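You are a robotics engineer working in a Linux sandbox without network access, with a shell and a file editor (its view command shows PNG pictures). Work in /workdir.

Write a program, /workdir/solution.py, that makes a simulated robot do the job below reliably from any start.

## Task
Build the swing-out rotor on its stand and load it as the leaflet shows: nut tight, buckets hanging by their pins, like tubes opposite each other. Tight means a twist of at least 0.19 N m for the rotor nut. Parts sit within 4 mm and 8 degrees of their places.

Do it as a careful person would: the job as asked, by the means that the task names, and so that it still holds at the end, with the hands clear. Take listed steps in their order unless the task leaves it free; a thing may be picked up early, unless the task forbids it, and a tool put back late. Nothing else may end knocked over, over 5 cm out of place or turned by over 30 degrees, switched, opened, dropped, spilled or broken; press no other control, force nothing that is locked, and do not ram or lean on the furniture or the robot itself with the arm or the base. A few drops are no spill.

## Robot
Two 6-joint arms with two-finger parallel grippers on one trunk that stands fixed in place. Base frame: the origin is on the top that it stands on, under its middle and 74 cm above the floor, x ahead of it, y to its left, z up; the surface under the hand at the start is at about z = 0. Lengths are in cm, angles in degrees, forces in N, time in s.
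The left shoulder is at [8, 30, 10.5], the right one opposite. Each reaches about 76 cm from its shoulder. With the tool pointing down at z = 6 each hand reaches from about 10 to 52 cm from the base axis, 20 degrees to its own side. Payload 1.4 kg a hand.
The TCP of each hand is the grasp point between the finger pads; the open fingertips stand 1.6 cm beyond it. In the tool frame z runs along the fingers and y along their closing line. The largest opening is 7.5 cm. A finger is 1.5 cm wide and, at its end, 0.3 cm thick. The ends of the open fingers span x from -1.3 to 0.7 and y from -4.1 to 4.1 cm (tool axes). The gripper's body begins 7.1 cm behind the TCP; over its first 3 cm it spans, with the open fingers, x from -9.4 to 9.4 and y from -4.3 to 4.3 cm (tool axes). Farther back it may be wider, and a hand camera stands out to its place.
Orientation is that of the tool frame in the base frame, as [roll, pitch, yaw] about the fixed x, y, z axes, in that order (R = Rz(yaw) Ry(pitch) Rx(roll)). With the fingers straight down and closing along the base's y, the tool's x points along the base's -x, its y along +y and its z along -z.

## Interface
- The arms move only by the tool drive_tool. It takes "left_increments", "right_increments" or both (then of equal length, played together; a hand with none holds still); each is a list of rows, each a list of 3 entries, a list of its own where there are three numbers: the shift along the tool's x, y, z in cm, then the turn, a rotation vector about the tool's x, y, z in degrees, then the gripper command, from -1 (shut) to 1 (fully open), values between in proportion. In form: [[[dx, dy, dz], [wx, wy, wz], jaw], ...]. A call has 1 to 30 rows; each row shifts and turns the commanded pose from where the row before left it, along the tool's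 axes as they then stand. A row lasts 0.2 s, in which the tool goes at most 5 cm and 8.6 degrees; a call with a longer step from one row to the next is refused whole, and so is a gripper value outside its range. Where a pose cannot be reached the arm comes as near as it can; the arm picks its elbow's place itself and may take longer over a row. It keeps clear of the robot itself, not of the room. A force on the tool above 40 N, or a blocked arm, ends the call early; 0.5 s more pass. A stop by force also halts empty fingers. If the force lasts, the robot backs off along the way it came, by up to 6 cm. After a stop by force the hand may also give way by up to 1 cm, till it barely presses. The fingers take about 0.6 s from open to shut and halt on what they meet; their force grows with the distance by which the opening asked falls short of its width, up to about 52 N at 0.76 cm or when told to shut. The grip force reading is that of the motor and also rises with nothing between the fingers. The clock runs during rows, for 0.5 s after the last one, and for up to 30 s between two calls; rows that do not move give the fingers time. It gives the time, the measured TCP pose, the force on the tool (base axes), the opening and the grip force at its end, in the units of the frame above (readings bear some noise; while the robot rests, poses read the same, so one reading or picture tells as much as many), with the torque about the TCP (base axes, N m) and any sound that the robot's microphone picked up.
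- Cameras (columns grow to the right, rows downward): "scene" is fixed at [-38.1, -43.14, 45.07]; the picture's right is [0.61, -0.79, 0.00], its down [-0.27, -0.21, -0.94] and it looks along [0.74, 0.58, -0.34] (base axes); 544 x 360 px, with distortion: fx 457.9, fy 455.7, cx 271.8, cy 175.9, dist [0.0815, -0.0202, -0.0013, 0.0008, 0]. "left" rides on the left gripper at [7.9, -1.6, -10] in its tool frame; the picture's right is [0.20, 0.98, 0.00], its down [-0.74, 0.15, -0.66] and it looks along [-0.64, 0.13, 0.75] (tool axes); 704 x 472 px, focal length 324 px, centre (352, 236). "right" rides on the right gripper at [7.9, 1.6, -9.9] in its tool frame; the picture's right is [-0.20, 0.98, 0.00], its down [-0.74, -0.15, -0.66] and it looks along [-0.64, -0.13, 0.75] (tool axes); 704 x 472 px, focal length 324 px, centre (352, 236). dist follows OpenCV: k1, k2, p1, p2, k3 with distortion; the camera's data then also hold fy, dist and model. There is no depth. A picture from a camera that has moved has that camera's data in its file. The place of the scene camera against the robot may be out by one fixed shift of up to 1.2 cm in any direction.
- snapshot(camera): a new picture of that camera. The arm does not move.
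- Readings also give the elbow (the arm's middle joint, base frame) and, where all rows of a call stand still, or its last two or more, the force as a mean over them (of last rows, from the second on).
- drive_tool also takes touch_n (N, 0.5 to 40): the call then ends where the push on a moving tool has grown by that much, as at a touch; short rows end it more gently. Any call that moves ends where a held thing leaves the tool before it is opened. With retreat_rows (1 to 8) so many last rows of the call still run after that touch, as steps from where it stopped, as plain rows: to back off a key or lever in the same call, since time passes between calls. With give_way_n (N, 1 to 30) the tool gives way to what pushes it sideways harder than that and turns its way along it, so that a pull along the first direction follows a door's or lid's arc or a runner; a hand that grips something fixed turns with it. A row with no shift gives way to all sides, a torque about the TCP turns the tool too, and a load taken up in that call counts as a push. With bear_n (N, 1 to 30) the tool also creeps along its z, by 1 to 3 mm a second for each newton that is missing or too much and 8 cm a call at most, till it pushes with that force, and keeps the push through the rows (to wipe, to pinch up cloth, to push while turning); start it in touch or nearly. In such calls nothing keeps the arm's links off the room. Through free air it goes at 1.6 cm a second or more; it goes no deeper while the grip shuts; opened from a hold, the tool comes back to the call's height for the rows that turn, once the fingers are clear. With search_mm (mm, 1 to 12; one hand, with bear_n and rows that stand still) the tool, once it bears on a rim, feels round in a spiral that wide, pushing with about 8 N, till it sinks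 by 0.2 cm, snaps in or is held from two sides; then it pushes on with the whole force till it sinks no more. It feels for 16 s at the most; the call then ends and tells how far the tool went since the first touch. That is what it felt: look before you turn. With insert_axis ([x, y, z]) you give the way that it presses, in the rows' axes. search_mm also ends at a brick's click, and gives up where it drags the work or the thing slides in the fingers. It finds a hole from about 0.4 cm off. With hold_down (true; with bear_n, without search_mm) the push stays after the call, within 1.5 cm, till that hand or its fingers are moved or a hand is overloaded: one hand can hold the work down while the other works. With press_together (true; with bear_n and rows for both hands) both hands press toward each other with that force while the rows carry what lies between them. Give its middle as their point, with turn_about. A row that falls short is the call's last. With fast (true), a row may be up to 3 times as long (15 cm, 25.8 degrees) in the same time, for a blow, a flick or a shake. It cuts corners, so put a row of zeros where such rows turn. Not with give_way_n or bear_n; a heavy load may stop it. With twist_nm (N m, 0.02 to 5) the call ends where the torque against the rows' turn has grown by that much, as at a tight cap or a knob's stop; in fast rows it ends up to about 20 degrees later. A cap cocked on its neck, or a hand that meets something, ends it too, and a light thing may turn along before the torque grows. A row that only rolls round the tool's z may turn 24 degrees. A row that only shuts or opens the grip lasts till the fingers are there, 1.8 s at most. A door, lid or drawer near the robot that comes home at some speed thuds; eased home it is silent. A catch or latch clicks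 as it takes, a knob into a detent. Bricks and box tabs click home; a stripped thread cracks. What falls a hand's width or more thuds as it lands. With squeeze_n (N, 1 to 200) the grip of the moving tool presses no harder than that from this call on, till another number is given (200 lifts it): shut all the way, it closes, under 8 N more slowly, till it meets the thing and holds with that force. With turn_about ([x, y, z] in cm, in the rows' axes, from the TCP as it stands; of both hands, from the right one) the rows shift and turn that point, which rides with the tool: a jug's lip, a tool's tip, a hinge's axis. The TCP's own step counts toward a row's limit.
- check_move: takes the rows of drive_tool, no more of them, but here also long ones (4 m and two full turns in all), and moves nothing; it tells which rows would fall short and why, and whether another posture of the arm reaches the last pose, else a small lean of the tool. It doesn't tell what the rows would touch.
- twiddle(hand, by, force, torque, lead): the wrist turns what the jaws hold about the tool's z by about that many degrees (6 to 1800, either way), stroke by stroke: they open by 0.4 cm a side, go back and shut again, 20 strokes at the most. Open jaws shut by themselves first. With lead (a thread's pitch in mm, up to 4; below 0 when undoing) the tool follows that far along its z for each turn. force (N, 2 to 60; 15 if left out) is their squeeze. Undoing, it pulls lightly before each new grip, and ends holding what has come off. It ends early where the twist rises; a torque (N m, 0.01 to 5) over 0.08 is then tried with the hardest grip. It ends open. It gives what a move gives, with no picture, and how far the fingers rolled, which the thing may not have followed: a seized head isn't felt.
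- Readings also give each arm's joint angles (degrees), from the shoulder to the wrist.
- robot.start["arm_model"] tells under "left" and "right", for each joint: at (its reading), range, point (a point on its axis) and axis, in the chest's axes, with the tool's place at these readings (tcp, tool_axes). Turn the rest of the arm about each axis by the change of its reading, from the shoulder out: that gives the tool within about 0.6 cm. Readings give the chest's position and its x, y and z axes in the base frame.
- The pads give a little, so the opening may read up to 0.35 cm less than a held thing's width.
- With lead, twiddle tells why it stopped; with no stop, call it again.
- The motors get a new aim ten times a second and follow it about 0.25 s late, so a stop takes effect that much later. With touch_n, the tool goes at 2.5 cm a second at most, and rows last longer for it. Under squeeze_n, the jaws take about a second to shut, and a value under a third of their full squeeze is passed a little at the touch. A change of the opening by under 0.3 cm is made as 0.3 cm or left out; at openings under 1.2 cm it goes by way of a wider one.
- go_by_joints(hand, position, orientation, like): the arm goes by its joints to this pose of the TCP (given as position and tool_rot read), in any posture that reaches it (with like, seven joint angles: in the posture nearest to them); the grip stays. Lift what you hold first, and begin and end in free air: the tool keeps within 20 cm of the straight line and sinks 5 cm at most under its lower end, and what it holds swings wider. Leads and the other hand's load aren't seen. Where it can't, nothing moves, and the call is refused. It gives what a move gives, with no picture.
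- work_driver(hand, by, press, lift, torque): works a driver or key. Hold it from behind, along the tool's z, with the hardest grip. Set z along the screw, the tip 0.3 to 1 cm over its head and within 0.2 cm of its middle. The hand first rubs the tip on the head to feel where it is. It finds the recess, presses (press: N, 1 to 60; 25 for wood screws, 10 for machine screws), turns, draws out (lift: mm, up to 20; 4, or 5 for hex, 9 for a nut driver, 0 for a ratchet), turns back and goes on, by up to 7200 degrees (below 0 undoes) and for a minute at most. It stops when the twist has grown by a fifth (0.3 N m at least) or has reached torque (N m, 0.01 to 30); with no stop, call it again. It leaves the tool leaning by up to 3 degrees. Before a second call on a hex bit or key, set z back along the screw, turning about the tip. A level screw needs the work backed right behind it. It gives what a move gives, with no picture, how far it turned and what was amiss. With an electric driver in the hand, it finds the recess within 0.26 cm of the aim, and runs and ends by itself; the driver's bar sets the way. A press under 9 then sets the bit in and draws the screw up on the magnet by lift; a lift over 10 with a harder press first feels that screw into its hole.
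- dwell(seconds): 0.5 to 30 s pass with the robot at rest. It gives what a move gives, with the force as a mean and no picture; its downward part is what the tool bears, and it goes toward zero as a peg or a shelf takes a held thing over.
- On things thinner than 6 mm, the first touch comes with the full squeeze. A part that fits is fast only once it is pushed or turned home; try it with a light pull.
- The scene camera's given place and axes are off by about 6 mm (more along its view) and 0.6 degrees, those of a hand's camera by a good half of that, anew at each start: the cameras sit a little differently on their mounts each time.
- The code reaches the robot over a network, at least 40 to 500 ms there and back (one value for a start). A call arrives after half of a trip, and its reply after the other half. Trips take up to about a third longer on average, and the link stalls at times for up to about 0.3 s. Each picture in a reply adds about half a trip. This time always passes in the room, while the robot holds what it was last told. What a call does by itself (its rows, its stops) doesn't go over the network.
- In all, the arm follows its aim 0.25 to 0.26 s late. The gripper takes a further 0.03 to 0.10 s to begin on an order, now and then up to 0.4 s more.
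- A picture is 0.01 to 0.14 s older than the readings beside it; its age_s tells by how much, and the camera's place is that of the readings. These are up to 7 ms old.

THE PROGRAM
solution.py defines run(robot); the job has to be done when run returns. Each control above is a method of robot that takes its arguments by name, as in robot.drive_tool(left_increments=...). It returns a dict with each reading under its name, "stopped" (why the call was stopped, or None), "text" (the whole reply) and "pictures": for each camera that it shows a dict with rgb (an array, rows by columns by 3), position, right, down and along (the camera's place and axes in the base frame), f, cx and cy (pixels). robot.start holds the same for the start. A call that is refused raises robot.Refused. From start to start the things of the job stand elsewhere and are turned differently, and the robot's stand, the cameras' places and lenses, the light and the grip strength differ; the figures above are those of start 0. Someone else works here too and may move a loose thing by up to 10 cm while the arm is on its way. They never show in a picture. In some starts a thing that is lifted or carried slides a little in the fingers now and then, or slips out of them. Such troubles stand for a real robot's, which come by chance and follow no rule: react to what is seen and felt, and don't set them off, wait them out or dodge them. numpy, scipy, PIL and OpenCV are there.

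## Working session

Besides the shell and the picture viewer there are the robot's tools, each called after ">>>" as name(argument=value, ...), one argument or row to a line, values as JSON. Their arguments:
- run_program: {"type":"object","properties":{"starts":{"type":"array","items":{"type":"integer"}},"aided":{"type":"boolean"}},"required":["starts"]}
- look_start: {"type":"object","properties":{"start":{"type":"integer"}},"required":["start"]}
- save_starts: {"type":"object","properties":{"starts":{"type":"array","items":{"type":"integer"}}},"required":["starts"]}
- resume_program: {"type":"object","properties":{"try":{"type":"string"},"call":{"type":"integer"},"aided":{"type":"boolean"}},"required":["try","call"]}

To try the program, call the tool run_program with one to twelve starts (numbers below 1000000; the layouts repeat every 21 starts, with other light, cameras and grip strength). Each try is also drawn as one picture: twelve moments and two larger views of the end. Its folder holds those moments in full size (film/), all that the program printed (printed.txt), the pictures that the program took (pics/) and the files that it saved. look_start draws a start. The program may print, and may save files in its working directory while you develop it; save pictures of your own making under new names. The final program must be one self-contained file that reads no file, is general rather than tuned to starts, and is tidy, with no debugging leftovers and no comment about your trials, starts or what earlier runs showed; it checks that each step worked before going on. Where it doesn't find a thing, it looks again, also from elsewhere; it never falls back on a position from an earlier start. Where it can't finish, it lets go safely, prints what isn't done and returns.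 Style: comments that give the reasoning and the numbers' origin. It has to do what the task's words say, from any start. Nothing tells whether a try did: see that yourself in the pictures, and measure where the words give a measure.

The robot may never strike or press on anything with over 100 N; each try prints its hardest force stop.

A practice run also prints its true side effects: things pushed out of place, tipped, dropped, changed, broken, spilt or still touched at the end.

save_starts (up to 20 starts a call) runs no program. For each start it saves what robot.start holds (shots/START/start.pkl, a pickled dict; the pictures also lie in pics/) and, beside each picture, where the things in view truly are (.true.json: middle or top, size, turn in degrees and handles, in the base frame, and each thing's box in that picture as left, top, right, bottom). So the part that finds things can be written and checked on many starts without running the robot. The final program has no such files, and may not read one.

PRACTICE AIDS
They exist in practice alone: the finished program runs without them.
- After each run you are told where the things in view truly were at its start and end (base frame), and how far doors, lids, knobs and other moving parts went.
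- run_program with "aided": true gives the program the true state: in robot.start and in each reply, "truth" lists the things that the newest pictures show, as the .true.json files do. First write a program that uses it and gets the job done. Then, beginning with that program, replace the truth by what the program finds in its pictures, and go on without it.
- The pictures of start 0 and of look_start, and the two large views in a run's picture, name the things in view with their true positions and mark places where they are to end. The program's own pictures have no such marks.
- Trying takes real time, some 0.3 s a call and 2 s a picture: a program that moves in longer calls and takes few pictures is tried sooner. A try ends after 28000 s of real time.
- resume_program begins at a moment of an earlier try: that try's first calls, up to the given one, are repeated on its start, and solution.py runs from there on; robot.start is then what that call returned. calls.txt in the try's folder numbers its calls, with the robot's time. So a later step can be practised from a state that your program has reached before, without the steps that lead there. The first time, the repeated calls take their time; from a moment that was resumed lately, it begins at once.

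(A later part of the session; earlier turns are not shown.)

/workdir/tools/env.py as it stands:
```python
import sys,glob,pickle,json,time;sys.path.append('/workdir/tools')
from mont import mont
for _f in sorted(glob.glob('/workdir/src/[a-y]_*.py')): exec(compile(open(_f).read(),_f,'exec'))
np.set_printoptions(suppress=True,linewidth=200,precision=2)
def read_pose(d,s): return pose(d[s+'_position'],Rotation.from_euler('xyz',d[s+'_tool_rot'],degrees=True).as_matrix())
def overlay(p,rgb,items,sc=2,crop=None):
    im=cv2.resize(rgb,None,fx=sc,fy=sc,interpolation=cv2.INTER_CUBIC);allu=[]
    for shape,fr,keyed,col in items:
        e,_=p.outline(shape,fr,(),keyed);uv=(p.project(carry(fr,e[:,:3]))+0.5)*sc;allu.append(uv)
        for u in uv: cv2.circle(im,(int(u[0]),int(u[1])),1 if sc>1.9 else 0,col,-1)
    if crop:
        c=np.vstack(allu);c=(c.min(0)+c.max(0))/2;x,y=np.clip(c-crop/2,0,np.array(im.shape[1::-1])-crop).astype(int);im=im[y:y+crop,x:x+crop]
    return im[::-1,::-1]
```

```bash
cd /workdir && cat src/i_look.py
```

```text
# ---------------------------------------------------------------------------- looking

# Postures for looking round, as Planner.posture() gives them for the left arm. On the near ring
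# the fingertips stay over the tallest parts (12.5 cm) and well short of the leaflet.
NEAR_RING, FAR_RING = (17, 16.5, 0, 4), (27, 21, 0, 14)
NEAR_BEARINGS = {"left": (-15, -50, -85, 20, 60, 105), "right": (0, -45, -90, -20, 45)}
FAR_BEARINGS = {"left": (75, 42, 12, -18, -50), "right": (10, -22, -55)}
BACKLASH = spread(0.2, 0.4)  # the play in the joints shifts a hand by some millimetres, unread
BUMPED = spread((0.5, 0.5, 0.02), (0.1, 0.1, 6))
ASKEW = spread(0.35, 4)  # a part that may not have gone right into its seat


def slack_of(thing):
    """How a thing can have moved since it was seen last, in its own axes."""
    if isinstance(thing.parent, Hand):  # it can slide and turn in the plane of the pads
        to_own = in_axes(thing.local).T @ lever(thing.local[:3, 3] - PAD)
        return to_own @ spread((0.35, 0.04, 0.35), (0.7, 6, 1.5)) @ to_own.T
    if thing.seat:
        return play_of(thing.shape) if thing.checked else ASKEW
    return BUMPED + standing(thing.shape, 0)


class Lookout:
    """Keeps the map up to date, and moves the arms through it."""

    def __init__(self, robot):
        self.robot = robot
        self.arms = [Arm(robot, side) for side in ("left", "right")]
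        self.world = self.table = None
        self.planner = Planner()
        self.last_seen = {}

    def snapshot(self, arm):
        return Picture(self.robot.snapshot(camera=arm.side)["pictures"][arm.side], arm)

    def survey(self):
        """Looks round with both hands, learns their errors and maps the table."""
        pictures = []
        for arm in self.arms:  # nothing is known yet, so straight up and in, then along the ring
            arm.begin()
            here = self.planner.posture(arm, arm.read)
            way = [here, (here[0], here[1], 16, here[3], 8), (here[0], 24, 19, 0, 12)]
            for k, posture in enumerate([*((b, *NEAR_RING) for b in NEAR_BEARINGS[arm.side]), PARKED]):
                way.append(mirrored(arm, posture))
                legs = [self.planner.leg(*np.array(pair)) for pair in zip(way, way[1:])]
                arm.follow(self.planner.tools_at(arm, np.vstack(legs)), OPEN if k < 3 else 0.0)
                way = way[-1:]
                pictures.append(self.snapshot(arm))
                if k < 3:
                    arm.eye.calibrate(pictures[-1])
            arm.parked = True
        self.map_from(pictures)
        for arm in self.arms:
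            for bearing in FAR_BEARINGS[arm.side]:
                goal = self.planner.tools_at(arm, [mirrored(arm, (bearing, *FAR_RING))])
                if self.planner.room(arm, goal, 0.0)[0] > 3:
                    self.move(arm, goal[0])
                    pictures.append(self.snapshot(arm))
        self.map_from(pictures)

    def map_from(self, pictures):
        """Makes the map afresh from these pictures."""
        world = self.world = self.planner.world = Map(self.arms)
        postures = [arm.read for arm in self.arms]
        for arm in self.arms:
            own = [picture for picture in pictures if picture.hand is arm]
            for picture in own:
                picture.mask_hand()
            tints = sorted((picture.greenest() for picture in own), key=sum)
            arm.eye.table_tint = np.median(tints[:len(tints) * 2 // 3], 0)
        # The first round learns the hands' errors from the parts that can't be mistaken.
        for shapes in ((STAND, SLEEVE, BUCKET), PARTS, ()):
            if shapes is PARTS:
                world.things.clear()
                world.find_leaflet(pictures)
            for thing in world.things:
                thing.merit = 0.0
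            for picture in pictures:
                world.begin(picture)
                for thing in world.in_view(picture, 75):
                    seen = world.measure(picture, [thing], picture.hand.rest, BACKLASH)
                    thing.merit += 0 if seen is None else 1 if seen else -0.7
                    if seen and not shapes:
                        world.turn(picture, thing)
                for shape in shapes:
                    world.discover(picture, shape)
                picture.colours.clear()
            for shape in PARTS:
                ranked = sorted(world.of(shape), key=lambda thing: -thing.merit)
                for rank, thing in enumerate(ranked):
                    if thing.merit <= 0 or rank >= shape.count + bool(shapes):
                        world.things.remove(thing)
        self.place_rack()
        self.table = world.from_above(pictures, TABLE)
        for arm, read in zip(self.arms, postures):
            arm.read = read

    def place_rack(self):
        """The rack is not looked for: its tubes stand in a row along its middle."""
        tubes = [tube for tube in self.world.of(*TUBES) if tube.parent is None]
        if len(tubes) == 4:
            places = np.array([tube.place * (1, 1, 0) for tube in tubes])
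            row = np.linalg.svd(places - places.mean(0))[2][0]
            frame = upright(places.mean(0), math.degrees(math.atan2(row[1], row[0])))
            rack = self.world.of(RACK) or [self.world.add(RACK, frame, spread(0, 0))]
            rack[0].local = frame

    def lose(self, thing):
        self.last_seen[thing.shape] = thing.place
        self.world.things.remove(thing)

    def missing(self):
        return [shape for shape in PARTS if len(self.world.of(shape)) < shape.count]

    def look(self, arm, *wanted):
        """Takes a picture and measures all in it. Tells for each wanted thing if it was seen."""
        world, picture = self.world, self.snapshot(arm)
        world.begin(picture)
        things = [thing for thing in world.in_view(picture, 45) if thing.shape is not LEAFLET]
        # All that stands is first laid on the picture together, and then the stand with its load:
        # many edges at once don't catch on their neighbours, as those of one part may.
        standing_things = [thing for thing in things if not isinstance(thing.parent, Hand)]
        if len(standing_things) > 1:
            world.measure(picture, standing_things, arm.rest, BACKLASH)
        seated = [thing for thing in things if thing.checked]
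        seen = {}
        if seated:
            stand = seated[0].bearers[-1]
            seen[stand] = world.measure(picture, [stand, *seated], stand.slot, BUMPED)
        for thing in things:
            if thing in seen:
                world.measure(picture, [thing])
                continue
            sought = thing in wanted and not thing.checked
            seen[thing] = world.measure(picture, [thing], thing.slot, slack_of(thing), sought)
            if seen[thing]:
                world.turn(picture, thing)
            if thing.parent is None and seen[thing] is not None:
                thing.merit = 1.0 if seen[thing] else min(thing.merit, 1) - 0.6 - sought
                if thing.merit < 0 and thing.shape is not STAND:
                    self.lose(thing)
        for shape in self.missing():
            world.discover(picture, shape)
        return [seen.get(thing) for thing in wanted]

    def move(self, arm, goal, opening=None):
        """Takes an arm to a pose by a free way, once the other one is out of the way."""
        for other in self.arms:
            if other is not arm:
                self.park(other)
        self.travel(arm, goal, opening)

    def travel(self, arm, goal, opening=None):
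        gap = arm.gap if opening is None else max(arm.gap, opening)
        arm.follow(self.planner.route(arm, goal, gap), opening)

    def park(self, arm):
        if not arm.parked:
            self.travel(arm, self.planner.parking(arm))
            arm.parked = True

    def viewpoints(self):
        """Arms and tool poses to look from, over all that stands."""
        found = []
        for arm in self.arms:
            tools = self.planner.tools_at(arm, [
                mirrored(arm, (bearing, out, height, yaw, pitch))
                for bearing in range(-105, 121, 15) for yaw in (-75, -35, 0, 35, 75)
                for out, height, pitch in ((16, 16.5, 5), (26, 17, 6), (27, 22, 18), (37, 19, 22),
                                           (47, 19, 36))])
            tools = tools[self.planner.leeway(arm, tools) > 2]
            found += [(arm, tool) for tool in tools[self.planner.room(arm, tools, 0.0) > 1.5]]
        return found

    def search(self, shapes):
        """Looks for missing parts, each time from where most of the likely places are in view."""
        if not set(shapes) & set(self.missing()):
            return
        spots = TABLE_GRID[(TABLE_GRID % 2 == 0).all(1) & (self.table.ravel() > -0.9)]
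        chance = 0.02 + sum(np.exp(-(norm(spots - self.last_seen[shape] * (1, 1, 0)) / 14) ** 2)
                            for shape in shapes if shape in self.last_seen)
        chance = chance * np.where(norm(spots - (25, 15, 0)) < 52, 1, 0.1)
        views, clear = self.viewpoints(), []
        for arm, tool in views:  # the camera sees 47 by 36 degrees to a side; its hand hides the top
            x, y, z = carry(inv(tool @ arm.eye.mount), spots).T
            clear.append((abs(x) < 0.95 * z) & (y > -0.62 * z) & (y < 0.6 * z)
                         & ((y < -0.1 * z) | (abs(x) > 0.4 * z)) & (z < 42))
        clear = np.array(clear, np.float32)
        for _ in range(18):
            best = (clear @ chance).argmax()
            chance, clear[best] = chance * (1 - 0.75 * clear[best]), 0
            try:
                self.move(*views[best], 0.0)
            except NoWay:
                continue
            self.look(views[best][0])
            if not set(shapes) & set(self.missing()):
                return
```

```bash
cd /workdir && head -c 29000 src/j_job.py
```

```text
# ---------------------------------------------------------------------------- the job

class Seat(collections.namedtuple("Seat", "parent local entry mouth within")):
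    """A place for a part, at `local` in the parent thing's frame (or on the table).

    The part passes over the parent when it is `entry` higher, and begins to fit at `mouth`
    higher, where it should be `within` that much of the middle.
    """

    @property
    def frame(self):
        """Upright under the mouth, even if the parent is a bucket that hangs a little askew."""
        frame = self.parent.frame @ self.local if self.parent else self.local
        return upright(carry(frame, self.mouth * EZ) - self.mouth * EZ, yaw_of(frame))

    @property
    def chain(self):
        return [self.parent, *self.parent.bearers] if self.parent else []

    def in_view(self, arm, tool):
        """Whether its mouth is well inside the picture's near edge, 36 degrees off the middle."""
        _, down, along = carry(inv(tool @ arm.eye.mount), carry(self.frame, self.mouth * EZ))
        return down > -0.6 * along


ROTOR_LEVEL = SHOULDER + COLLAR.height
WASHER_LEVEL = ROTOR_LEVEL + ROTOR.height
NUT_LEVEL = WASHER_LEVEL + WASHER.height
THREAD = 0.8  # the nut drops on to the stud until it is this far from the washer
TWIST = 0.29  # N m beyond friction: 0.19 is asked, and the stand begins to spin at about 0.8
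SLEEVE_FLOOR, TUBE_FLOOR = 0.8, 0.6  # of a sleeve in its bucket, and of a tube in its sleeve
ORDER = ([COLLAR], [ROTOR], [WASHER], [NUT], [BUCKET], [SLEEVE], TUBES)
MOST_TROUBLES = 12  # in one step of the leaflet
HOVER = 1.4  # the room under a part, or under the fingertips, before they come down


def pick_lift(shape):
    """How high a hand stands over its grip to look, and to draw the part out."""
    return RACK.height + 1 if shape in TUBES else shape.height - GRIPS[shape].floor + HOVER


def spot_for(shape, frame):
    """A place to set a part down on for a while: on the table, or in a hole of the rack."""
    depth = RACK.height - TUBE_FOOT if shape in TUBES else 0.0
    return Seat(None, upright(frame[:3, 3], yaw_of(frame)), depth + 0.5, depth, 0.15 if depth else 0.5)


class Job(Lookout):
    inspected = tight = reviewed = False
    targets = ()  # the seats still to try for the held part, the best first

    def seats_for(self, shape):
        """The free seats for this kind of part, farthest first, as a hand reaches over the near."""
        world = self.world
        if shape is BUCKET:
            place = pose((FORK_RADIUS, 0, FORK_FLOOR + PIN_RADIUS - PIN_HEIGHT))
            seats = [Seat(world.of(ROTOR)[0], upright((0, 0, 0), yaw) @ place, 6.3, 1.0, 0.06)
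                     for yaw in range(0, 360, 90)]
        elif shape is SLEEVE or shape in TUBES:
            holder, floor, within = ((BUCKET, SLEEVE_FLOOR, 0.06) if shape is SLEEVE
                                     else (SLEEVE, TUBE_FLOOR, 0.15))
            seats = [Seat(thing, pose(floor * EZ), holder.height - floor, holder.height - floor,
                          within) for thing in world.of(holder) if thing.seat]
        else:
            level, mouth, within = {COLLAR: (SHOULDER, SHAFT_TOP, 0.09),
                                    ROTOR: (ROTOR_LEVEL, SHAFT_TOP, 0.05),
                                    WASHER: (WASHER_LEVEL, STUD_TOP, 0.05),
                                    NUT: (NUT_LEVEL + THREAD, STUD_TOP, 0.05)}[shape]
            seats = [Seat(world.of(STAND)[0], pose(level * EZ), STUD_TOP - level, mouth - level,
                          within)]
        done = [thing for thing in world.of(*(TUBES if shape in TUBES else [shape])) if thing.seat]

        def allowed(seat):
            # Seats side by side are 9 cm apart, opposite ones 12.7. Like tubes go opposite.
            apart = [(norm(seat.frame[:2, 3] - thing.place[:2]), thing.shape) for thing in done]
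            return all(distance > 4 and (shape not in TUBES or (distance > 11) == (other is shape))
                       for distance, other in apart)

        return sorted(filter(allowed, seats), key=self.nearness)

    def nearness(self, seat):
        return -norm(seat.frame[:3, 3] - self.arms[0].linkage.base)

    def under(self, seat):
        """What a seat rests on: the grips are made to pass it closely."""
        on_stand = seat.parent and seat.parent.shape is STAND
        return [thing for thing in self.world.things
                if thing is seat.parent or (on_stand and thing.parent is seat.parent)]

    def merits(self, arm, thing, frame=None, seat=None):
        """The merit of each grip on a part: where it stands or would stand, or in a seat."""
        shape = thing.shape
        frame = seat.frame if seat else thing.frame if frame is None else frame
        lift = seat.entry + HOVER if seat else pick_lift(shape)
        skip = [thing, *self.under(seat)] if seat else [thing, thing.parent]
        return self.planner.merit(arm, grips_on(shape, frame), lift, GRIPS[shape].width + SLACK, skip)

    def free_spots(self, thing):
        """Spots on the table, clear of all else, to set a part down on."""
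        radius = thing.shape.radius
        width = int(4 * radius + 8)
        table = cv2.blur(self.table, (width, width)).ravel()
        spots = TABLE_GRID[(table > -0.1) & (TABLE_GRID % 2 == 0).all(1)]
        for other in self.world.things:
            if other is not thing and other.parent is not self.arms[0] and other.parent is not self.arms[1]:
                low = other.shape.height if other.shape is not LEAFLET else 0
                points = carry(inv(other.frame), spots) * (1, 1, 0) + low / 8 * EZ
                spots = spots[other.shape.distance(points) > radius + 3.5 + 3 * (other.shape is STAND)]
        return spots[norm(spots - MAST_PLACE) > 14 + radius]

    def plan(self, thing, seat):
        """The best arm and grip for a part, and where it goes: to its seat, or first to a spot on
        the table for the other hand or a better grip. Returns merit, arm, grip and seat."""
        period = thing.shape.period if thing.turn_known else 0
        picks = {arm: self.merits(arm, thing) for arm in self.arms}
        tools = grips_on(thing.shape, thing.frame)
        for arm, tool in thing.failed:
            picks[arm] -= 3 * np.exp(-(norm(rotvec((tools @ inv(tool)).reshape(-1, 4, 4))) / 25) ** 2
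                                     ).reshape(picks[arm].shape)
        ends = {arm: over_turns(self.merits(arm, thing, seat=seat), period) for arm in self.arms}
        if thing.shape not in TUBES:  # the close fits need a view from above
            ends = {arm: np.where(PITCHES <= 42, end, -np.inf) for arm, end in ends.items()}
        options = [(picks[arm] + ends[arm], 0.0, arm, seat) for arm in self.arms]
        if thing.shape not in TUBES and max(option[0].max() for option in options) < 4:
            last = max(self.arms, key=lambda arm: ends[arm].max())
            spots = self.free_spots(thing)
            for arm in (arm for arm in self.arms if np.isfinite(picks[arm].max())):
                cost = sum((norm(spots - each.linkage.base * (1, 1, 0)) - best) ** 2
                           for each, best in ((last, 28), (arm, 33 + 10 * (arm is last))))
                for _ in range(min(5, len(spots))):
                    spot = spots[cost.argmin()]
                    cost[norm(spots - spot) < 5] = np.inf
                    there = {each: self.merits(each, thing, upright(spot)) for each in {arm, last}}
                    for k in range(int(period // 10) or 1):
                        put, take = (np.roll(there[each], -k, 0) if period else
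                                     over_turns(there[each], 0) for each in (arm, last))
                        options.append(((picks[arm] + over_turns(put, period)) / 2,
                                        (take + ends[last]).max() / 2 - 2.5, arm,
                                        spot_for(thing.shape, upright(spot, YAWS[k]))))
        merits, rest, arm, target = max(options, key=lambda option: option[0].max() + option[1])
        return merits.max() + rest, arm, np.unravel_index(merits.argmax(), merits.shape), target

    def inspect(self, thing, enough, others=()):
        """Looks at a thing from close by and from different sides, until it was seen often enough.

        For each picture that showed it, tells which of the others were seen.
        """
        sightings, used = [], []
        for _ in range(enough + 3):
            top = max(each.place[2] + each.shape.height for each in [thing, *others])
            tools = pose([*thing.place[:2], top + 3], hand_axes(YAWS[:, None], PITCHES))
            merits = np.array([self.planner.merit(arm, tools, 1.3, OPEN, ()) for arm in self.arms])
            for yaw in used:
                merits -= 2 * np.exp(-(wrap(YAWS - yaw) / 35) ** 2)[:, None]
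            if not np.isfinite(merits.max()):
                break
            arm, yaw, pitch = np.unravel_index(merits.argmax(), merits.shape)
            used.append(YAWS[yaw])
            self.move(self.arms[arm], tools[yaw, pitch], OPEN)
            seen, *rest = self.look(self.arms[arm], thing, *others)
            sightings += [rest] if seen else []
            if len(sightings) == enough or thing not in self.world.things:
                break
        return sightings

    def headroom(self, arm, tool, gap, least, *skip):
        """How far a hand can go straight up from a pose: at best until it is over all parts."""
        lifts = np.arange(least, max(12.5 - tool[2, 3], least + 0.5), 1.0)
        tools = raised(tool, lifts)
        free = (self.planner.leeway(arm, tools) > 2) & (self.planner.room(arm, tools, gap, None, skip) > 0.5)
        return lifts[max(np.cumprod(free).sum() - 1, 0)]

    def pick(self, arm, thing, grip):
        """Takes a part. Returns False, with empty hand, if it stands otherwise than planned."""
        shape, planned, turn_known = thing.shape, thing.frame, thing.turn_known
        width, _, squeeze = GRIPS[shape]
        low = shape.height - GRIPS[shape].floor + HOVER
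        high = self.headroom(arm, grips_on(shape, planned)[grip], width + SLACK, pick_lift(shape), thing)
        for lift in [high, low] if high > low + 2 else [low]:
            goal = raised(grips_on(shape, thing.frame)[grip], lift)
            if lift == high or high <= low + 2:
                self.move(arm, goal, width + SLACK)
            else:
                arm.follow([goal])
            seen = self.look(arm, thing)[0]
            if seen is False or (seen is None and lift == low):
                raise Trouble(f"the {shape.name} is not where it was")
            change = step_between(planned, thing.frame, thing.place)
            if (norm(change[:3]) > 1.2 or (shape.period and abs(change[5]) > 10)
                    or thing.turn_known != turn_known):
                return False
        if not turn_known:
            raise Trouble(f"the pins of the {shape.name} are not seen")
        if not arm.reaches(raised(grips_on(shape, thing.frame)[grip], -0.3)):
            raise Trouble(f"the arm does not get down to the {shape.name}")
        for _ in range(3):
            goal = grips_on(shape, thing.frame)[grip]
            arm.arrive(goal, goal[:3, 3], 0.12, tries=2)
            if self.look(arm, thing)[0] is False:
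                raise Trouble(f"the {shape.name} has moved away")
            miss = grips_on(shape, thing.frame)[grip][:3, 3] - arm.true()[:3, 3]
            if norm(miss[:2]) < 0.22 and abs(miss[2]) < 0.12:
                break
        local = inv(arm.true()) @ thing.frame
        arm.shut(squeeze)
        if abs(arm.gap - width + 0.1) > 0.45:
            raise Trouble(f"the fingers missed the {shape.name}")
        # The pads set the part midway between them, and parallel to them.
        held = carry(local, (GRIPS[shape].floor + 0.7) * EZ)
        local = pose(-held[1] * EY) @ about(held, np.degrees(np.cross(local[:3, 2], EY)
                                                             * -local[1, 2])) @ local
        self.world.put(thing, arm, local, spread(0.08, 1.2))
        arm.load, thing.seat, thing.checked = thing, None, False
        arm.rise(high)
        return True

    def best_turn(self, arm, seat):
        """The turn in which the held part is best brought to a seat; None if it can't be."""
        thing = arm.load
        turns = pose(axes=rot(np.outer(np.arange(0, 360, thing.shape.period or 10), EZ)))
        merits = self.planner.merit(arm, seat.frame @ turns @ inv(thing.local), seat.entry + HOVER,
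                                    arm.gap + 1.0, self.under(seat))
        return turns[merits.argmax()] if np.isfinite(merits.max()) else None

    def bring(self, arm, seat):
        """Brings the held part over its seat. Returns the turn in which it is to sit there."""
        def hover():
            turn = self.best_turn(arm, seat)
            if turn is None:
                raise Trouble(f"the {arm.load.shape.name} has slid out of reach of its place")
            return turn, raised(seat.frame @ turn @ inv(arm.load.local), seat.entry + HOVER)

        tool = hover()[1]
        if seat.parent and not seat.in_view(arm, tool):
            # A long part in a slanting hand hides its seat, so first look from farther back.
            ahead = heading(hand_angles(tool)[0])
            views = np.array([pose(up * EZ - back * ahead) @ tool
                              for back in (3, 6, 9, 12) for up in (0, 1.5, 3, 5)])
            good = ((self.planner.leeway(arm, views) > 2) & [seat.in_view(arm, view) for view in views]
                    & (self.planner.room(arm, views, arm.gap, arm.load) > 0.6))
            if good.any():
                self.move(arm, views[good.argmax()])
                self.sight(arm, seat)
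        for _ in range(2):  # once more if the part or its seat turns out to have shifted
            turn, tool = hover()
            self.move(arm, tool)
            self.sight(arm, seat)
            miss = step_between(arm.load.frame, raised(seat.frame @ turn, seat.entry + HOVER),
                                arm.load.place)
            if norm(miss[:3]) < 1.2 and norm(miss[3:5]) < 4:
                break
        return turn

    def sight(self, arm, seat):
        """Measures the held part and its seat in one picture."""
        self.world.loosen(arm.load, spread(0.01, 0.2))
        seen = self.look(arm, arm.load, *seat.chain)
        if not seen[0]:
            raise Trouble(f"the {arm.load.shape.name} is not seen in the hand")
        if False in seen[1:] and not any(seen[1:]):
            raise Trouble(f"the {seat.parent.shape.name} is not where it was")

    def line_up(self, arm, seat, turn, height):
        """Holds the part this high over its seat, and corrects until a picture agrees."""
        for _ in range(4):
            wanted = raised(seat.frame @ turn, height)
            arm.arrive(wanted @ inv(arm.load.local), wanted[:3, 3], seat.within)
            self.sight(arm, seat)
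            miss = step_between(arm.load.frame, raised(seat.frame @ turn, height), arm.load.place)
            twist = abs(miss[5]) if arm.load.shape.period else 0
            if norm(miss[:2]) < 1.3 * seat.within and norm(miss[3:5]) < 1.5 and twist < 1:
                break

    def height_over(self, arm, seat):
        return arm.load.place[2] - seat.frame[2, 3]

    def lower(self, arm, seat, level):
        """Lowers the held part to a level over its seat. Tells if it got there."""
        start, aim = self.height_over(arm, seat), arm.aim
        for asked in np.linspace(start, level, int((start - level) / 1.3) + 2)[1:]:
            arm.run([raised(aim, z - start) for z in
                     np.linspace(start + arm.aim[2, 3] - aim[2, 3], asked, 4)[1:]])
            # The arm gives way by 1 cm to 10 N, so a part that is held up is pressed gently.
            for size in (0.1, 0.2, 0.3, None):
                if self.height_over(arm, seat) < asked + 0.22:
                    break
                if size is None:
                    return False
                self.wiggle(arm, seat, size)
        return True

    def wiggle(self, arm, seat, size):
        """Feels round for the hole, rocking the part so that it does not jam."""
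        aim, angles = arm.aim, np.arange(12) * 60.0
        rocked = arm.shake(aim, arm.load.place, 1.2 * np.sin(np.radians(angles * 1.5 + 45)))
        arm.run([*(pose(size * heading(angle)) @ each for angle, each in zip(angles, rocked)), aim])

    def insert(self, arm, seat):
        """Puts the held part into its seat. Returns the turn in which it sits there."""
        thing, turn = arm.load, self.bring(arm, seat)
        if not seat.mouth:
            self.line_up(arm, seat, turn, 0.7)
            arm.rise(-0.2 - self.height_over(arm, seat))
            return turn
        deep = seat.mouth > 5  # what is deep in a smooth bore slides the last millimetre by itself
        for _ in range(3):
            if seat.entry > seat.mouth + 1:
                self.line_up(arm, seat._replace(within=0.12), turn, seat.entry + 0.3)
            self.line_up(arm, seat, turn, seat.mouth + 0.2 + seat.within)
            if self.lower(arm, seat, max(seat.mouth - 0.6, 0)):
                self.lower(arm, seat, 0.1 if deep else -0.05)
                # A part that was held up may have slid up between the fingers instead.
                if (self.look(arm, thing, *seat.chain)[0] is not False
                        and self.height_over(arm, seat) < (0.6 if deep else 0.3)):
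                    return turn
            arm.rise(max(seat.mouth + 0.5 - self.height_over(arm, seat), 0.3))
            self.sight(arm, seat)
        raise Trouble(f"the {thing.shape.name} does not go into its place")

    def let_go(self, arm, seat, turn):
        """Opens, draws back, and looks how the part sits."""
        thing = arm.load
        arm.set_opening(arm.gap + 1.1)
        arm.load, thing.seat = None, seat if seat.parent else None
        self.world.put(thing, seat.parent, seat.local @ turn,
                       play_of(thing.shape) if seat.parent else standing(thing.shape, 0.4))
        arm.rise(thing.shape.height - GRIPS[thing.shape].floor + HOVER)
        if self.look(arm, thing, *seat.chain)[0]:
            thing.checked = self.sits(thing)

    @staticmethod
    def sits(thing):
        """Whether a part is in its seat, by a stricter measure than the task's 4 mm and 8 degrees."""
        if not thing.seat:
            return False
        off = carry(thing.local, thing.shape.middle) - carry(thing.seat.local, thing.shape.middle)
        return norm(off[:2]) < 0.3 and off[2] < 0.3 and tilt_of(thing.local) < 5

    def ways_down(self, arm, thing):
        """Where a part can be set down again: where it came from, or in easy reach."""
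        spots = [] if thing.shape in TUBES else self.free_spots(thing)
        spots = sorted(spots, key=lambda spot: abs(norm(spot - arm.linkage.base * (1, 1, 0)) - 28))
        return [spot_for(thing.shape, frame)
                for frame in (thing.origin, thing.origin, *map(upright, spots[:60:6]))]

    def place(self, arm):
        """Puts the held part into the first of its targets that this grip allows."""
        while self.targets:
            seat = self.targets.pop(0)
            if self.best_turn(arm, seat) is not None:
                return self.let_go(arm, seat, self.insert(arm, seat))
        raise Stuck(f"there is no place to put the {arm.load.shape.name}")

    def transfer(self, thing, seat):
        """Brings a part to a seat, or a step nearer to it. Tells if there is a way to do so."""
        merit, arm, grip, target = self.plan(thing, seat)
        if not np.isfinite(merit):
            return False
        shape, tool = thing.shape, grips_on(thing.shape, thing.frame)[grip]
        # If the target will not do, another seat may; else the part is put down and taken anew.
        if thing.parent is None:
            thing.origin = thing.frame
        self.targets = [target, target, *self.seats_for(shape), *self.ways_down(arm, thing)]
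        try:
            if self.pick(arm, thing, grip):
                self.place(arm)
        except Trouble:
            thing.failed.append((arm, tool))
            raise
        return True

    def fit_one(self, shapes):
        """Brings one part of these kinds to its seat, or a step nearer to it."""
        pairs = [(thing, seat) for shape in shapes for seat in self.seats_for(shape)
                 for thing in self.world.of(shape) if not thing.seat]
        pairs.sort(key=lambda pair: (round(self.nearness(pair[1]), 1),
                                     norm(pair[0].place - self.arms[0].linkage.base)))
        if not any(self.transfer(*pair) for pair in pairs):
            raise Trouble(f"no {shapes[0].name} can be {'reached' if pairs else 'found'}")

    def check(self, thing):
        """Finds out how a part sits that was let go over its seat, and sets it anew if need be."""
        if not self.inspect(thing, 2):
            self.lose(thing)
            raise Trouble(f"the {thing.shape.name} is not in its place")
        thing.checked = self.sits(thing)
        if not thing.checked:
            self.transfer(thing, thing.seat)
            raise Trouble(f"the {thing.shape.name} did not sit right")

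    def stroke_for(self, nut):
        """The arm, first yaw, pitch and sweep of the best clockwise stroke round the nut."""
        seat = nut.seat._replace(local=pose(NUT_LEVEL * EZ), entry=THREAD + 1)
        merits = np.array([self.merits(arm, nut, seat=seat) for arm in self.arms])
        worst = np.minimum.accumulate([np.roll(merits, k, 1) for k in range(19)])
        worst = worst + 1.2 * np.sqrt(np.arange(19))[:, None, None, None]
        steps, arm, yaw, pitch = np.unravel_index(worst.argmax(), worst.shape)
        if steps < 3:
            raise Trouble("there is no room to turn the nut")
        return self.arms[arm], yaw, pitch, 10.0 * steps

    def nut_height(self, arm, nut):
        """Measures how far the nut still is from the washer."""
        self.world.loosen(nut, spread((0.01, 0.01, 0.07), 0.2))
        if not self.look(arm, nut, nut.parent)[0]:
            nut.checked = False
            raise Trouble("the nut is not seen on its stud")
        return nut.local[2, 3] - NUT_LEVEL

    def tighten(self):
        """Runs the nut down, stroke by stroke, until the hand has twice felt the twist asked."""
        nut, opening = self.world.of(NUT)[0], GRIPS[NUT].width + SLACK
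        arm, yaw, pitch, sweep = self.stroke_for(nut)
        turns = np.linspace(0, -sweep, int(sweep / 7.5) + 1)

        def tools():
            first = grips_on(NUT, upright(nut.place, yaw_of(nut.seat.frame)))[yaw, pitch]
            return np.array([about(nut.place, turn * EZ) @ first for turn in turns])

        at = len(turns) // 2
        self.move(arm, raised(tools()[at], NUT.height + 1), opening)
        self.nut_height(arm, nut)
        # The fingers slip at about 0.015 N m for each newton of squeeze, which spares the thread.
        squeeze, idle, felt = 30, [0.1], 0
        # The thread's pitch is 1.25 mm, so 6.5 turns lead down; twice as many are allowed.
        for _ in range(int(13 * 360 / sweep)):
            arm.follow(tools()[at::-1])
            height = self.nut_height(arm, nut)
            arm.arrive(tools()[0], nut.place, 0.15, tries=2)
            arm.shut(squeeze)
            aims = arm.aims_for(raised(tools(), -0.25 if height > THREAD - 0.15 else -0.08))
            # Fingers that slip for long climb off the nut, so near its seat it goes row by row.
            at, stride, twists = 0, 1 if height < 0.3 else 6, []
            while at < len(aims) - 1 and felt < 2 and sum(each > TWIST / 2 for each in twists) < 4:
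                arm.run(aims[at + 1:at + stride + 1])
                at = min(at + stride, len(aims) - 1)
                twists.append(arm.twist - np.median(idle))
                felt += twists[-1] > TWIST
                if twists[-1] < TWIST / 2:
                    idle.append(arm.twist)
            arm.set_opening(opening)
            if felt == 2:
                arm.rise(NUT.height + 1)
                if self.nut_height(arm, nut) > 0.25:
                    raise Trouble("the nut jams before it is down")
                nut.seat, self.tight = nut.seat._replace(local=pose(NUT_LEVEL * EZ)), True
                return
            squeeze += 8 * (max(twists) > TWIST / 2)
        raise Trouble("the nut does not get tight")

    def recover(self):
        """After a trouble: finds out what the hands still hold, and lifts them straight clear."""
        for arm in self.arms:
            if arm.parked:
                continue
            arm.run([arm.aim] * 3)
            if arm.load and abs(arm.gap - GRIPS[arm.load.shape].width) > 0.6:
                self.lose(arm.load)
                arm.load = None
            if not arm.load and arm.opening == 0 and arm.gap > 0.4:
                arm.set_opening(arm.gap + 1.1)
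            lifts = np.arange(0.5, 12, 0.5)
            tools = raised(arm.true(), lifts)
            room = np.minimum(self.planner.room(arm, tools, arm.gap, arm.load), 1.2)
            reached = np.cumprod(self.planner.leeway(arm, tools) > 1)
            arm.rise(lifts[np.argmax(np.where(reached, room, -9))])

    def lacking(self, shapes):
        """How many parts of these kinds are not in their seats."""
        return sum(shape.count - sum(bool(thing.seat) for thing in self.world.of(shape))
                   for shape in shapes)

    def open_step(self):
        """The kinds of part of the first step that is not done; None if all are."""
        return next((shapes for shapes in ORDER
                     if self.lacking(shapes) or (NUT in shapes and not self.tight)), None)

    def undone(self):
        if not self.world:
            return ["all"]
        steps = [f"{self.lacking([shape])} x {shape.name}" for shapes in ORDER for shape in shapes
                 if self.lacking([shape])]
        return steps + ["tightening the nut"] * (not self.tight) or ["the last check"]

    def advance(self):
        """Does the next thing that is due. Returns False once there is none."""
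        holding = [arm for arm in self.arms if arm.load]
        unchecked = [thing for thing in self.world.things if thing.seat and not thing.checked]
        shapes = self.open_step()
        if holding:
            self.place(holding[0])
        elif unchecked:
            self.check(unchecked[0])
        elif not shapes:
            if self.reviewed:
                return False
            self.reviewed = True
            self.review()
        elif not self.world.of(STAND)[0].turn_known or not self.inspected:
            self.inspected = len(self.inspect(self.world.of(STAND)[0], 2)) > 0
            if not (self.inspected and self.world.of(STAND)[0].turn_known):
                raise Trouble("the stand's shaft is not seen")
        elif NUT in shapes and any(nut.seat for nut in self.world.of(NUT)):
            self.tighten()
        else:
            self.search(shapes)
            self.fit_one(shapes)
        return True

    def work(self):
        troubles, shaken = collections.Counter(), False
        while True:
            try:
                if shaken:
                    self.recover()
                shaken = False
                if not self.advance():
                    return
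            except Trouble as trouble:
                print(trouble)
                step, shaken = (self.open_step() or ORDER[-1])[0], True
                troubles[step] += 1
                if troubles[step] > MOST_TROUBLES:
                    raise Stuck(trouble) from None

    def review(self):
        """Looks over the loaded rotor from two sides. Only the tubes can still be set anew."""
        parts = [thing for thing in self.world.things if thing.seat]
        sightings = self.inspect(self.world.of(STAND)[0], 2, parts)
        for thing, seen in zip(parts, zip(*sightings)):
            if not self.sits(thing) or (False in seen and not any(seen)):
                print(f"a {thing.shape.name} does not look right")
                thing.checked = thing.shape not in TUBES

    def build(self):
        self.survey()
        self.search(PARTS)
        if not self.world.of(STAND):
            raise Stuck("the stand is not found")
        self.work()

    def leave(self):
        """Sets down what a hand still holds, and takes both hands clear."""
        for arm in self.arms:
            with contextlib.suppress(Trouble, Stuck):
                if arm.load:
                    self.recover()
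                if arm.load:
                    self.targets = self.ways_down(arm, arm.load)
                    self.place(arm)
            with contextlib.suppress(Trouble):
                self.recover()
                self.park(arm)


def run(robot):
    job = Job(robot)
    try:
        job.build()
        print("The rotor is 
```

```bash
cd /workdir && tail -c +29001 src/j_job.py
```

```text
built and loaded.")
    except (Stuck, Trouble) as reason:
        print(f"Given up: {reason}. Not done: {', '.join(job.undone())}.")
    if job.world:
        job.leave()
```

```bash
cd /workdir && cat tools/foot.py tools/ed.py tools/build.py tools/smoke.py tools/sum.sh tools/at.sh tools/res.sh; cat tools/sim.py; cat tools/simall.sh
```

```text
import glob,pickle,time,traceback,functools
DEV=dict(stop=None)
NAME={'rotor stand':'stand','swing bucket':'bucket','tube sleeve':'sleeve','thick washer':'washer','rotor nut':'nut'}
np.set_printoptions(suppress=True,linewidth=200,precision=2)
_f=open('dev.txt','a');N=dict(calls=0,pics=0,depth=0,t=0)
import builtins
def L(*a): builtins.print('%4d'%N['calls'],' '*N['depth'],*a,file=_f,flush=True)
def _d(x):
    if isinstance(x,Arm): return x.side[0].upper()
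    if isinstance(x,Thing): return '%s%s'%(x.shape.name,x.place.round(1))
    if isinstance(x,Seat): return 'seat(%s %s)'%(x.parent.shape.name if x.parent else 'table',x.frame[:3,3].round(1))
    if isinstance(x,Shape): return x.name
    if isinstance(x,np.ndarray): return str(x[:3,3].round(1)) if x.shape==(4,4) else str(x.round(2)) if x.size<8 else '..'
    if isinstance(x,(list,tuple)): return '('+','.join(map(_d,x))+')' if len(x)<7 else '..'
    return '%.2f'%x if isinstance(x,float) else str(x)
def trace(cls,name,post=None):
    f=getattr(cls,name,None)
    if f is None: return
    def g(self,*a,**k):
        N['depth']+=1;t=time.process_time()
        try: r=f(self,*a,**k)
        except Trouble as e: N['depth']-=1;L(name,*map(_d,a),'!!',e);raise
        N['depth']-=1;L(name,*(map(_d,a) if name not in('sight','lower','insert','bring') else ()),'->',_d(r) if r is not None else '',post(self,*a) if post else '',*(['%.1fs'%(time.process_time()-t)] if time.process_time()-t>2 else []));return r
    setattr(cls,name,g)
def _post(self,arm,*a): return 'posture %s'%Planner.posture(arm,arm.true()).round(0)
for n in 'plan inspect insert let_go survey tighten stroke_for recover search check review'.split(): trace(Job,n)
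trace(Job,'pick',lambda s,arm,*a:'gap %.2f %s'%(arm.gap,_post(s,arm)));trace(Job,'bring',_post)
def _rel(s,arm,seat,*a):
    m=step_between(seat.frame,arm.load.frame,arm.load.place);return 'rel %s tilt %.1f twist %.1f F %s'%(m[:3].round(2),tilt_of(arm.load.frame),wrap(m[5],arm.load.shape.period or 1e-3),arm.reply[arm.side+'_contact_force'])
for n in 'sight lower'.split(): trace(Job,n,_rel)
_arr,_run=Arm.arrive,Arm.run;TR=[]
def arun(self,*a,**k): _run(self,*a,**k);TR.append(self.true())
def arrive(self,goal,pivot,*a,**k):
    TR.clear()
    try: _arr(self,goal,pivot,*a,**k)
    finally: L('arrive z%.1f'%pivot[2],*[(10*step_between(t,goal,pivot)[:3]).round(1) for t in TR],'rot %.1f'%norm(step_between(TR[-1],goal,pivot)[3:]) if TR else '')
Arm.arrive,Arm.run=arrive,arun
_wig=Job.wiggle
def wig(self,arm,seat,*a): L('before wiggle h %.2f aim-read %.2f'%(self.height_over(arm,seat),arm.aim[2,3]-arm.read[2,3]),arm.reply[arm.side+'_contact_force']);return _wig(self,arm,seat,*a)
Job.wiggle=wig
NOTES=[]
def _note(self,p,ts,fit,loose):
    if fit is not None: NOTES.append((ts,fit,loose))
Map.note=_note
class P(pickle.Pickler):
    def persistent_id(s,o): return ('S',o.name) if isinstance(o,Shape) else ('C',o.__name__) if isinstance(o,type) and globals().get(o.__name__) is o else ('N',0) if isinstance(o,Proxy) else None
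_look=Lookout.look;_snap=Lookout.snapshot
def snap(self,arm):
    global PIC;PIC=_snap(self,arm);return PIC
Lookout.snapshot=snap
def look(self,arm,*wanted):
    P(open('before%03d.pkl'%N['pics'],'wb')).dump((self.world,arm,wanted,self.last_seen))
    NOTES.clear();before=set(self.world.things);r=_look(self,arm,*wanted)
    out=['%s%s q%.2f s%.2f x%.0f'%('*'*lo,ts[0].shape.name[:3] if len(ts)==1 else 'G%d'%len(ts),f.quality,f.share,f.surprise) for ts,f,lo in NOTES if lo or (len(ts)==1 and ts[0] in wanted[:2]) or f.share>0.5 and(f.quality<0.5)]
    ch=['%s%s'%('+' if t not in before else '-',_d(t)) for t in before^set(self.world.things)]
    L('look#%d'%(N['pics']-1),arm.side[0],''.join('?' if x is None else 'T' if x else 'F' for x in r),' | '.join(out),*ch)
    p=PIC;pickle.dump(dict(data=N['data'],camera=p.camera,f=p.focal,mount=arm.eye.mount,gap=p.gap,things=[(t.shape.name,t.frame,t.turn_known,t in wanted) for t in self.world.things],truth=N.get('truth')),open('look%03d.pkl'%(N['pics']-1),'wb'))
    return r
Lookout.look=look
_play=Arm.play
def play(self,*a,**k):
    r=_play(self,*a,**k)
    if r: L('STOP',r,self.reply[self.side+'_ft_torque'],self.reply[self.side+'_contact_force'],'gap',self.gap)
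    return r
Arm.play=play
class Proxy:
    def __init__(s,robot): s.r=robot;s.start=robot.start;s.Refused=robot.Refused;s.log=[];s.survey=True
    def __getattr__(s,n):
        f=getattr(s.r,n)
        def g(**k):
            r=f(**k);N['calls']+=1
            for k2 in r:
                if 'sound' in k2 or 'hear' in k2: L('SOUND',k2,r[k2])
            if n=='snapshot':
                N['truth']=r.get('truth');N['data']={a:b for a,b in r['pictures'][k['camera']].items() if a!='rgb'};cv2.imwrite('p%03d.png'%N['pics'],r['pictures'][k['camera']]['rgb'][...,::-1]);N['pics']+=1
                if s.survey: r['cam']=k['camera'];r['gap']=[a for a in s.job.arms if a.side==k['camera']][0].gap;s.log.append(r)
            return r
        return g
def save_state(job):
    P(open('state%04d.pkl'%N['calls'],'wb')).dump(job)
def load_state(path,robot):
    class U(pickle.Unpickler):
        def persistent_load(s,k): return robot if k[0]=='N' else globals()[k[1]] if k[0]=='C' else [v for v in globals().values() if isinstance(v,Shape) and v.name==k[1]][0]
    job=U(open(path,'rb')).load();job.robot=robot;N['calls']=int(path[-8:-4])
    for a in job.arms: a.robot=robot
    for t in job.world.things: t.__dict__.setdefault('failed',[])
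    return job
_adv=Job.advance
def advance(self):
    save_state(self);L('=== state saved');return _adv(self)
Job.advance=advance
_survey=Job.survey
def survey(self):
    try: _survey(self)
    finally:
        if self.robot.survey: pickle.dump((self.robot.start,self.robot.log),open('log.pkl','wb'));self.robot.survey=False;self.robot.log=[]
    L(' '.join('%s/%.0f'%(_d(t),t.merit)+('y%.0f'%yaw_of(t.frame) if t.shape.period and t.turn_known else '') for t in self.world.things),[s.name for s in self.missing()])
    L([a.errors[:6].round(1) for a in self.arms])
Job.survey=survey
trace(Job,'nut_height',lambda s,arm,n:'')
_run_all=run;_init=Job.__init__
def init(self,robot): robot.job=self;_init(self,robot)
Job.__init__=init
def main(robot): _run_all(robot)
_print=builtins.print
def print(*a): L('PRINT',*a);_print(*a)
def resumed(path,robot):
    job=robot.job=load_state(glob.glob('/workdir/runs/'+path.split('/')[0]+'*')[0]+'/state%04d.pkl'%int(path.split('/')[1]),robot);robot.survey=False;return job
def go_on(job):
    try: job.work()
    except Stuck as e: print('Stuck',e)
    job.leave()
def run(robot):
    try: main(Proxy(robot))
    except (Exception,SystemExit) as e:
        L(traceback.format_exc()[-600:] if not isinstance(e,(Trouble,Stuck)) else e);print('EXC',repr(e))
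    L('cpu %.0f'%time.process_time(),'pics',N['pics'])
def sub(f,a,b,n=1):
    s=open(f).read();assert s.count(a)>=1,(f,a);open(f,'w').write(s.replace(a,b,n))
def span(f,a,b,new):
    s=open(f).read();i=s.index(a);j=s.index(b,i) if b else len(s);open(f,'w').write(s[:i]+new+s[j:])
import glob,sys,os
def source(dev=False):
    return '\n\n\n'.join(open(f).read().strip('\n') for f in sorted(glob.glob('/workdir/src/[a-y]_*.py')))+'\n'
if __name__=='__main__':
    s=source()
    for extra in sys.argv[1:]: s+='\n\n'+open(extra).read()
    compile(s,'solution.py','exec');open('/workdir/solution.py','w').write(s);print(len(s.splitlines()),'lines')
# runs solution.py against a fake robot that replays a saved survey, until the pictures run out
import pickle,os,sys,runpy,numpy as np
os.makedirs('/tmp/smoke',exist_ok=True);os.chdir('/tmp/smoke');os.system('rm -f /tmp/smoke/*')
st,log=pickle.load(open('/workdir/runs/029_start49/log.pkl','rb'))
g=runpy.run_path('/workdir/solution.py');G=g['run'].__globals__
from scipy.spatial.transform import Rotation as Ro
class R:
    start=st;n=0
    class Refused(Exception): pass
    def __init__(s): s.T={k:G['pose'](st[k+'_position'],Ro.from_euler('xyz',st[k+'_tool_rot'],degrees=True).as_matrix()) for k in('left','right')};s.gap={k:7.5 for k in s.T}
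    def rep(s):
        r=dict(stopped=None,text='')
        for k,T in s.T.items(): r.update({k+'_position':T[:3,3].tolist(),k+'_tool_rot':Ro.from_matrix(T[:3,:3]).as_euler('xyz',degrees=True).tolist(),k+'_finger_gap':s.gap[k],k+'_ft_torque':[0,0,0],k+'_contact_force':[0,0,0]})
        return r
    def go_by_joints(s,hand,position,**k): s.T[hand][:3,3]=position;return s.rep()
    def check_move(s,**k): return s.rep()
    def drive_tool(s,**k):
        for side in s.T:
            for a,b,j in k.get(side+'_increments',[]): s.T[side]=s.T[side]@G['pose'](a,G['rot'](b));s.gap[side]=(j+1)*3.75
        return s.rep()
    def snapshot(s,camera):
        s.n+=1
        return dict(log[s.n-1] if s.n<=len(log) and log[s.n-1]['cam']==camera else [e for e in log if e['cam']==camera][-1])
G['MOST_TROUBLES']=1
g['run'](R())
#!/bin/bash
# sum.sh N [lines]: troubles of the newest N runs
cd /workdir; for d in $(ls -d runs/* | tail -${1:-1}); do echo "== $d $(grep -c 'let_go.*->' $d/dev.txt) put; $(tail -1 $d/dev.txt)"; grep -e PRINT -e STOP -e SOUND -e Error -e ' check ' -e 'look#.* [+-][a-z]' $d/dev.txt | sed 's/; the commanded pose is now the measured one//; s/\(look#[0-9]* .\) .* x[0-9]* \([+-][a-z]\)/\1 \2/; s/PRINT //' | tr -s ' ' | cut -c1-${W:-170} | head -${2:-14}; done
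#!/bin/bash
# at.sh RUN FROM TO
cd /workdir; awk -v a=$2 -v b=$3 '$1+0>=a && $1+0<=b' runs/$1/dev.txt | grep -v -e 'search (' -e '=== state' -e 'fit_one' -e 'insert ->' ${4:+-e "$4"} | cut -c1-${W:-190}
#!/bin/bash
# res.sh RUN CALL [most troubles]: build a program that goes on from a saved state
cd /workdir; cat > /tmp/exp.py <<X
MOST_TROUBLES=${3:-0}
def main(robot): go_on(resumed('$1/$2',robot))
X
python3 tools/build.py tools/foot.py /tmp/exp.py
# kinematic dry run of the whole job on a saved layout
exec(open('/workdir/tools/env.py').read())
things=lambda s:json.load(open('/workdir/tools/lay.json'))[str(s)]
NAME={'rotor stand':STAND,'swing bucket':BUCKET,'tube sleeve':SLEEVE,'thick washer':WASHER,'rotor nut':NUT,'collar':COLLAR,'rotor':ROTOR,'red tube':RED_TUBE,'yellow tube':YELLOW_TUBE,'leaflet':LEAFLET}
V='-v' in sys.argv
class R:
    class Refused(Exception): pass
def play(self,aims,openings=None,**o):
    self.parked=False;self.aim=self.read=aims[-1]
    self.gap=self.opening if self.opening>0 else getattr(self,'w',0.0);self.reply={self.side+'_contact_force':[0,0,0],self.side+'_ft_torque':[0,0,0],'stopped':None}
Arm.play=play;Arm.reaches=lambda *a:True
Arm.arrive=lambda self,goal,*a,**k:self.play([goal])
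class Dry(Job):
    def look(self,arm,*w): return [True]*len(w)
    def search(self,*a): pass
    def pick(self,arm,thing,grip,*a):
        arm.w=GRIPS[thing.shape].width-0.1;self.pk=(thing.place.round().astype(int)[:2].tolist(),self.planner.posture(arm,grips_on(thing.shape,thing.frame)[grip]).round().astype(int)[[1,3,4]].tolist(),self.merits(arm,thing)[grip]);return Job.pick(self,arm,thing,grip,*a)
    def tighten(self):
        nut=self.world.of(NUT)[0];a,y,p,sw=self.stroke_for(nut);self.out.append('T%s%d/%d'%(a.side[0],PITCHES[p],sw));nut.local=pose(NUT_LEVEL*EZ);self.tight=True
    def let_go(self,arm,seat,turn):
        t=arm.load;po=self.planner.posture(arm,arm.true()).round().astype(int);arm.w=0
        if V: print(' ',t.shape.name,arm.side[0],'from %s %s m%.1f'%self.pk,'->',seat.frame[:3,3].round(),po[[1,3,4]])
        self.out.append('%s%s%d%s'%(t.shape.name[0],arm.side[0].upper(),round(self.pk[1][2]),'' if seat.parent else '*'))
        return Job.let_go(self,arm,seat,turn)
def make(s):
    r=R();r.start=pickle.load(open('/workdir/shots/%d/start.pkl'%s,'rb'));J=Dry(r);J.world=J.planner.world=Map(J.arms);J.out=[]
    for x in things(s):
        if x['name'] in NAME:
            sh=NAME[x['name']];t=J.world.add(sh,upright((*x['centre'][:2],TUBE_FOOT*(sh in TUBES)),x['yaw']),spread(.01,.1));t.turn_known=True
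        if x['name']=='tube holder': J.world.add(RACK,upright((*x['centre'][:2],0),x['yaw']),spread(0,0))
    if not J.world.of(RACK): J.place_rack()
    J.table=np.ones((len(TABLE_X),len(TABLE_Y)),np.float32);J.table[TABLE_X<-2]=-1
    for a in J.arms: a.aim=a.read=J.planner.tools_at(a,[mirrored(a,PARKED)])[0];a.gap=a.opening=0.;a.parked=True
    J.lack=[sh.name[:3] for sh in J.missing()]+['leaf']*(not J.world.of(LEAFLET));return J
if __name__=='__main__':
  for s in [int(a) for a in sys.argv[1:] if a[0]!='-']:
    J=make(s);t0=time.time()
    try:
        if hasattr(Job,'clear_ahead'): J.clear_ahead()
        J.work()
    except (Trouble,Stuck) as e: J.out.append('FAIL %s'%e)
    print(s,J.world.of(STAND)[0].place[:2].round(),J.lack,' '.join(J.out),'%.0fs'%(time.time()-t0),flush=True)
cd /workdir;(timeout 560 python3 tools/sim.py 0 1 2 3 4 5 6 7 8 9 > /tmp/a.txt 2>&1 & timeout 560 python3 tools/sim.py 10 11 12 13 14 15 16 17 18 19 > /tmp/b.txt 2>&1; wait); cat /tmp/a.txt /tmp/b.txt | uniq | cut -c1-220
```

```bash
cd /workdir && ls /tmp/tab*.pkl | head -30; ls tools; cat tools/sv.py; cat tools/replay.py; ls runs | tail -12; ls shots | head -30
```

```text
/tmp/tab0.pkl
/tmp/tab1.pkl
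/tmp/tab10.pkl
/tmp/tab11.pkl
/tmp/tab12.pkl
/tmp/tab13.pkl
/tmp/tab14.pkl
/tmp/tab15.pkl
/tmp/tab16.pkl
/tmp/tab17.pkl
/tmp/tab18.pkl
/tmp/tab19.pkl
/tmp/tab2.pkl
/tmp/tab3.pkl
/tmp/tab4.pkl
/tmp/tab5.pkl
/tmp/tab6.pkl
/tmp/tab7.pkl
/tmp/tab8.pkl
/tmp/tab9.pkl
alllay.py
at.sh
bl.py
boxpose.py
build.py
cases.pkl
cases.py
chk.py
dims.json
dims.py
ed.py
env.py
fing.py
foot.py
heldseq.py
last.sh
lay.json
layouts.py
mont.py
old.py
replay.py
res.sh
show.py
sim.py
simall.sh
slip.sh
sliplist.py
slipshow.py
sliptest.py
smoke.py
st.py
sum.sh
sv.py
t_cal.py
t_map.py
t_plan.py
exec(open('/workdir/tools/replay.py').read().split("if __name__")[0])
LAY=json.load(open('/workdir/tools/lay.json'))
for f in sys.argv[1:]:
    s=int(f.split('start')[1])%21;t0=time.time()
    J,pics,th=survey_of(f+'/log.pkl');out=[]
    for t in J.world.things:
        c=[norm(t.place[:2]-x['centre'][:2]) for x in LAY.get(str(s),[]) if NAME.get(x['name'],x['name'])==t.shape.name]
        if t.shape is not RACK and (not c or min(c)>(0.5 if t.shape is not LEAFLET else 2) or t.merit<2): out.append('%s %s/%.0f'%(t.shape.name[:3],'%.1f'%min(c) if c else '?',t.merit))
    print(f[-11:],len(pics),', '.join(out),'missing',[s.name for s in J.missing()],'leaf'*(not J.world.of(LEAFLET)),'%.0fs'%(time.time()-t0),flush=True)
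exec(open('/workdir/tools/env.py').read())
NAME={'rotor stand':'stand','swing bucket':'bucket','tube sleeve':'sleeve','thick washer':'washer','rotor nut':'nut'}
def truths(st,log):
    th=[]
    for e in [st]+log:
        for x in e.get('truth',[]):
            n=NAME.get(x['name'],x['name']);c=np.array(x['centre'])
            if not any(m==n and norm(c-d)<1.5 for m,d,_ in th): th.append((n,c,x['yaw']))
    return th
def survey_of(path,cls=None):
    st,log=pickle.load(open(path,'rb'))[:2]
    J=(cls or Lookout)(type('R',(),{'start':st}));pics=[];A={a.side:a for a in J.arms}
    for e in [e for e in log if e.get('survey',True)]:
        a=A[e['cam']];a.gap=e['gap'];p=Picture(e['pictures'][a.side],a);p.rgb=e['pictures'][a.side]['rgb'];pics.append(p)
        if e['gap']>7: a.eye.calibrate(p)
    J.map_from(pics)
    for a in J.arms: a.parked=True;a.aim=a.read=J.planner.tools_at(a,[mirrored(a,PARKED)])[0];a.gap=0
    return J,pics,truths(st,[e for e in log if e.get('survey',True)])
def report(J,th):
    out=[]
    for t in J.world.things:
        c=[(norm(c[:2]-t.place[:2])) for n,c,_ in th if n==t.shape.name]
        out.append('%s %s/%.0f'%(t.shape.name[:3],'%.1f'%min(c) if c else t.place[:2].round(),t.merit))
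    print(', '.join(out),'missing',[s.name for s in J.missing()])
if __name__=='__main__':
    for f in sys.argv[1:]:
        t=time.time();J,pics,th=survey_of(f+'/log.pkl');report(J,th);print('%.1fs'%(time.time()-t))
    mont([overlay(p,p.rgb,[(t.shape,t.frame,t.turn_known,(255,0,255)) for t in J.world.in_view(p,80)],1) for p in pics],'/workdir/pics/a.png',cols=5,scale=0.42)
029_start49
029_start50
029_start51
029_start52
029_start53
029_start54
030_start49
030_start50
030_start51
030_start52
030_start53
030_start54
0
1
10
11
12
13
14
15
16
17
18
19
2
3
4
5
6
7
8
9
```

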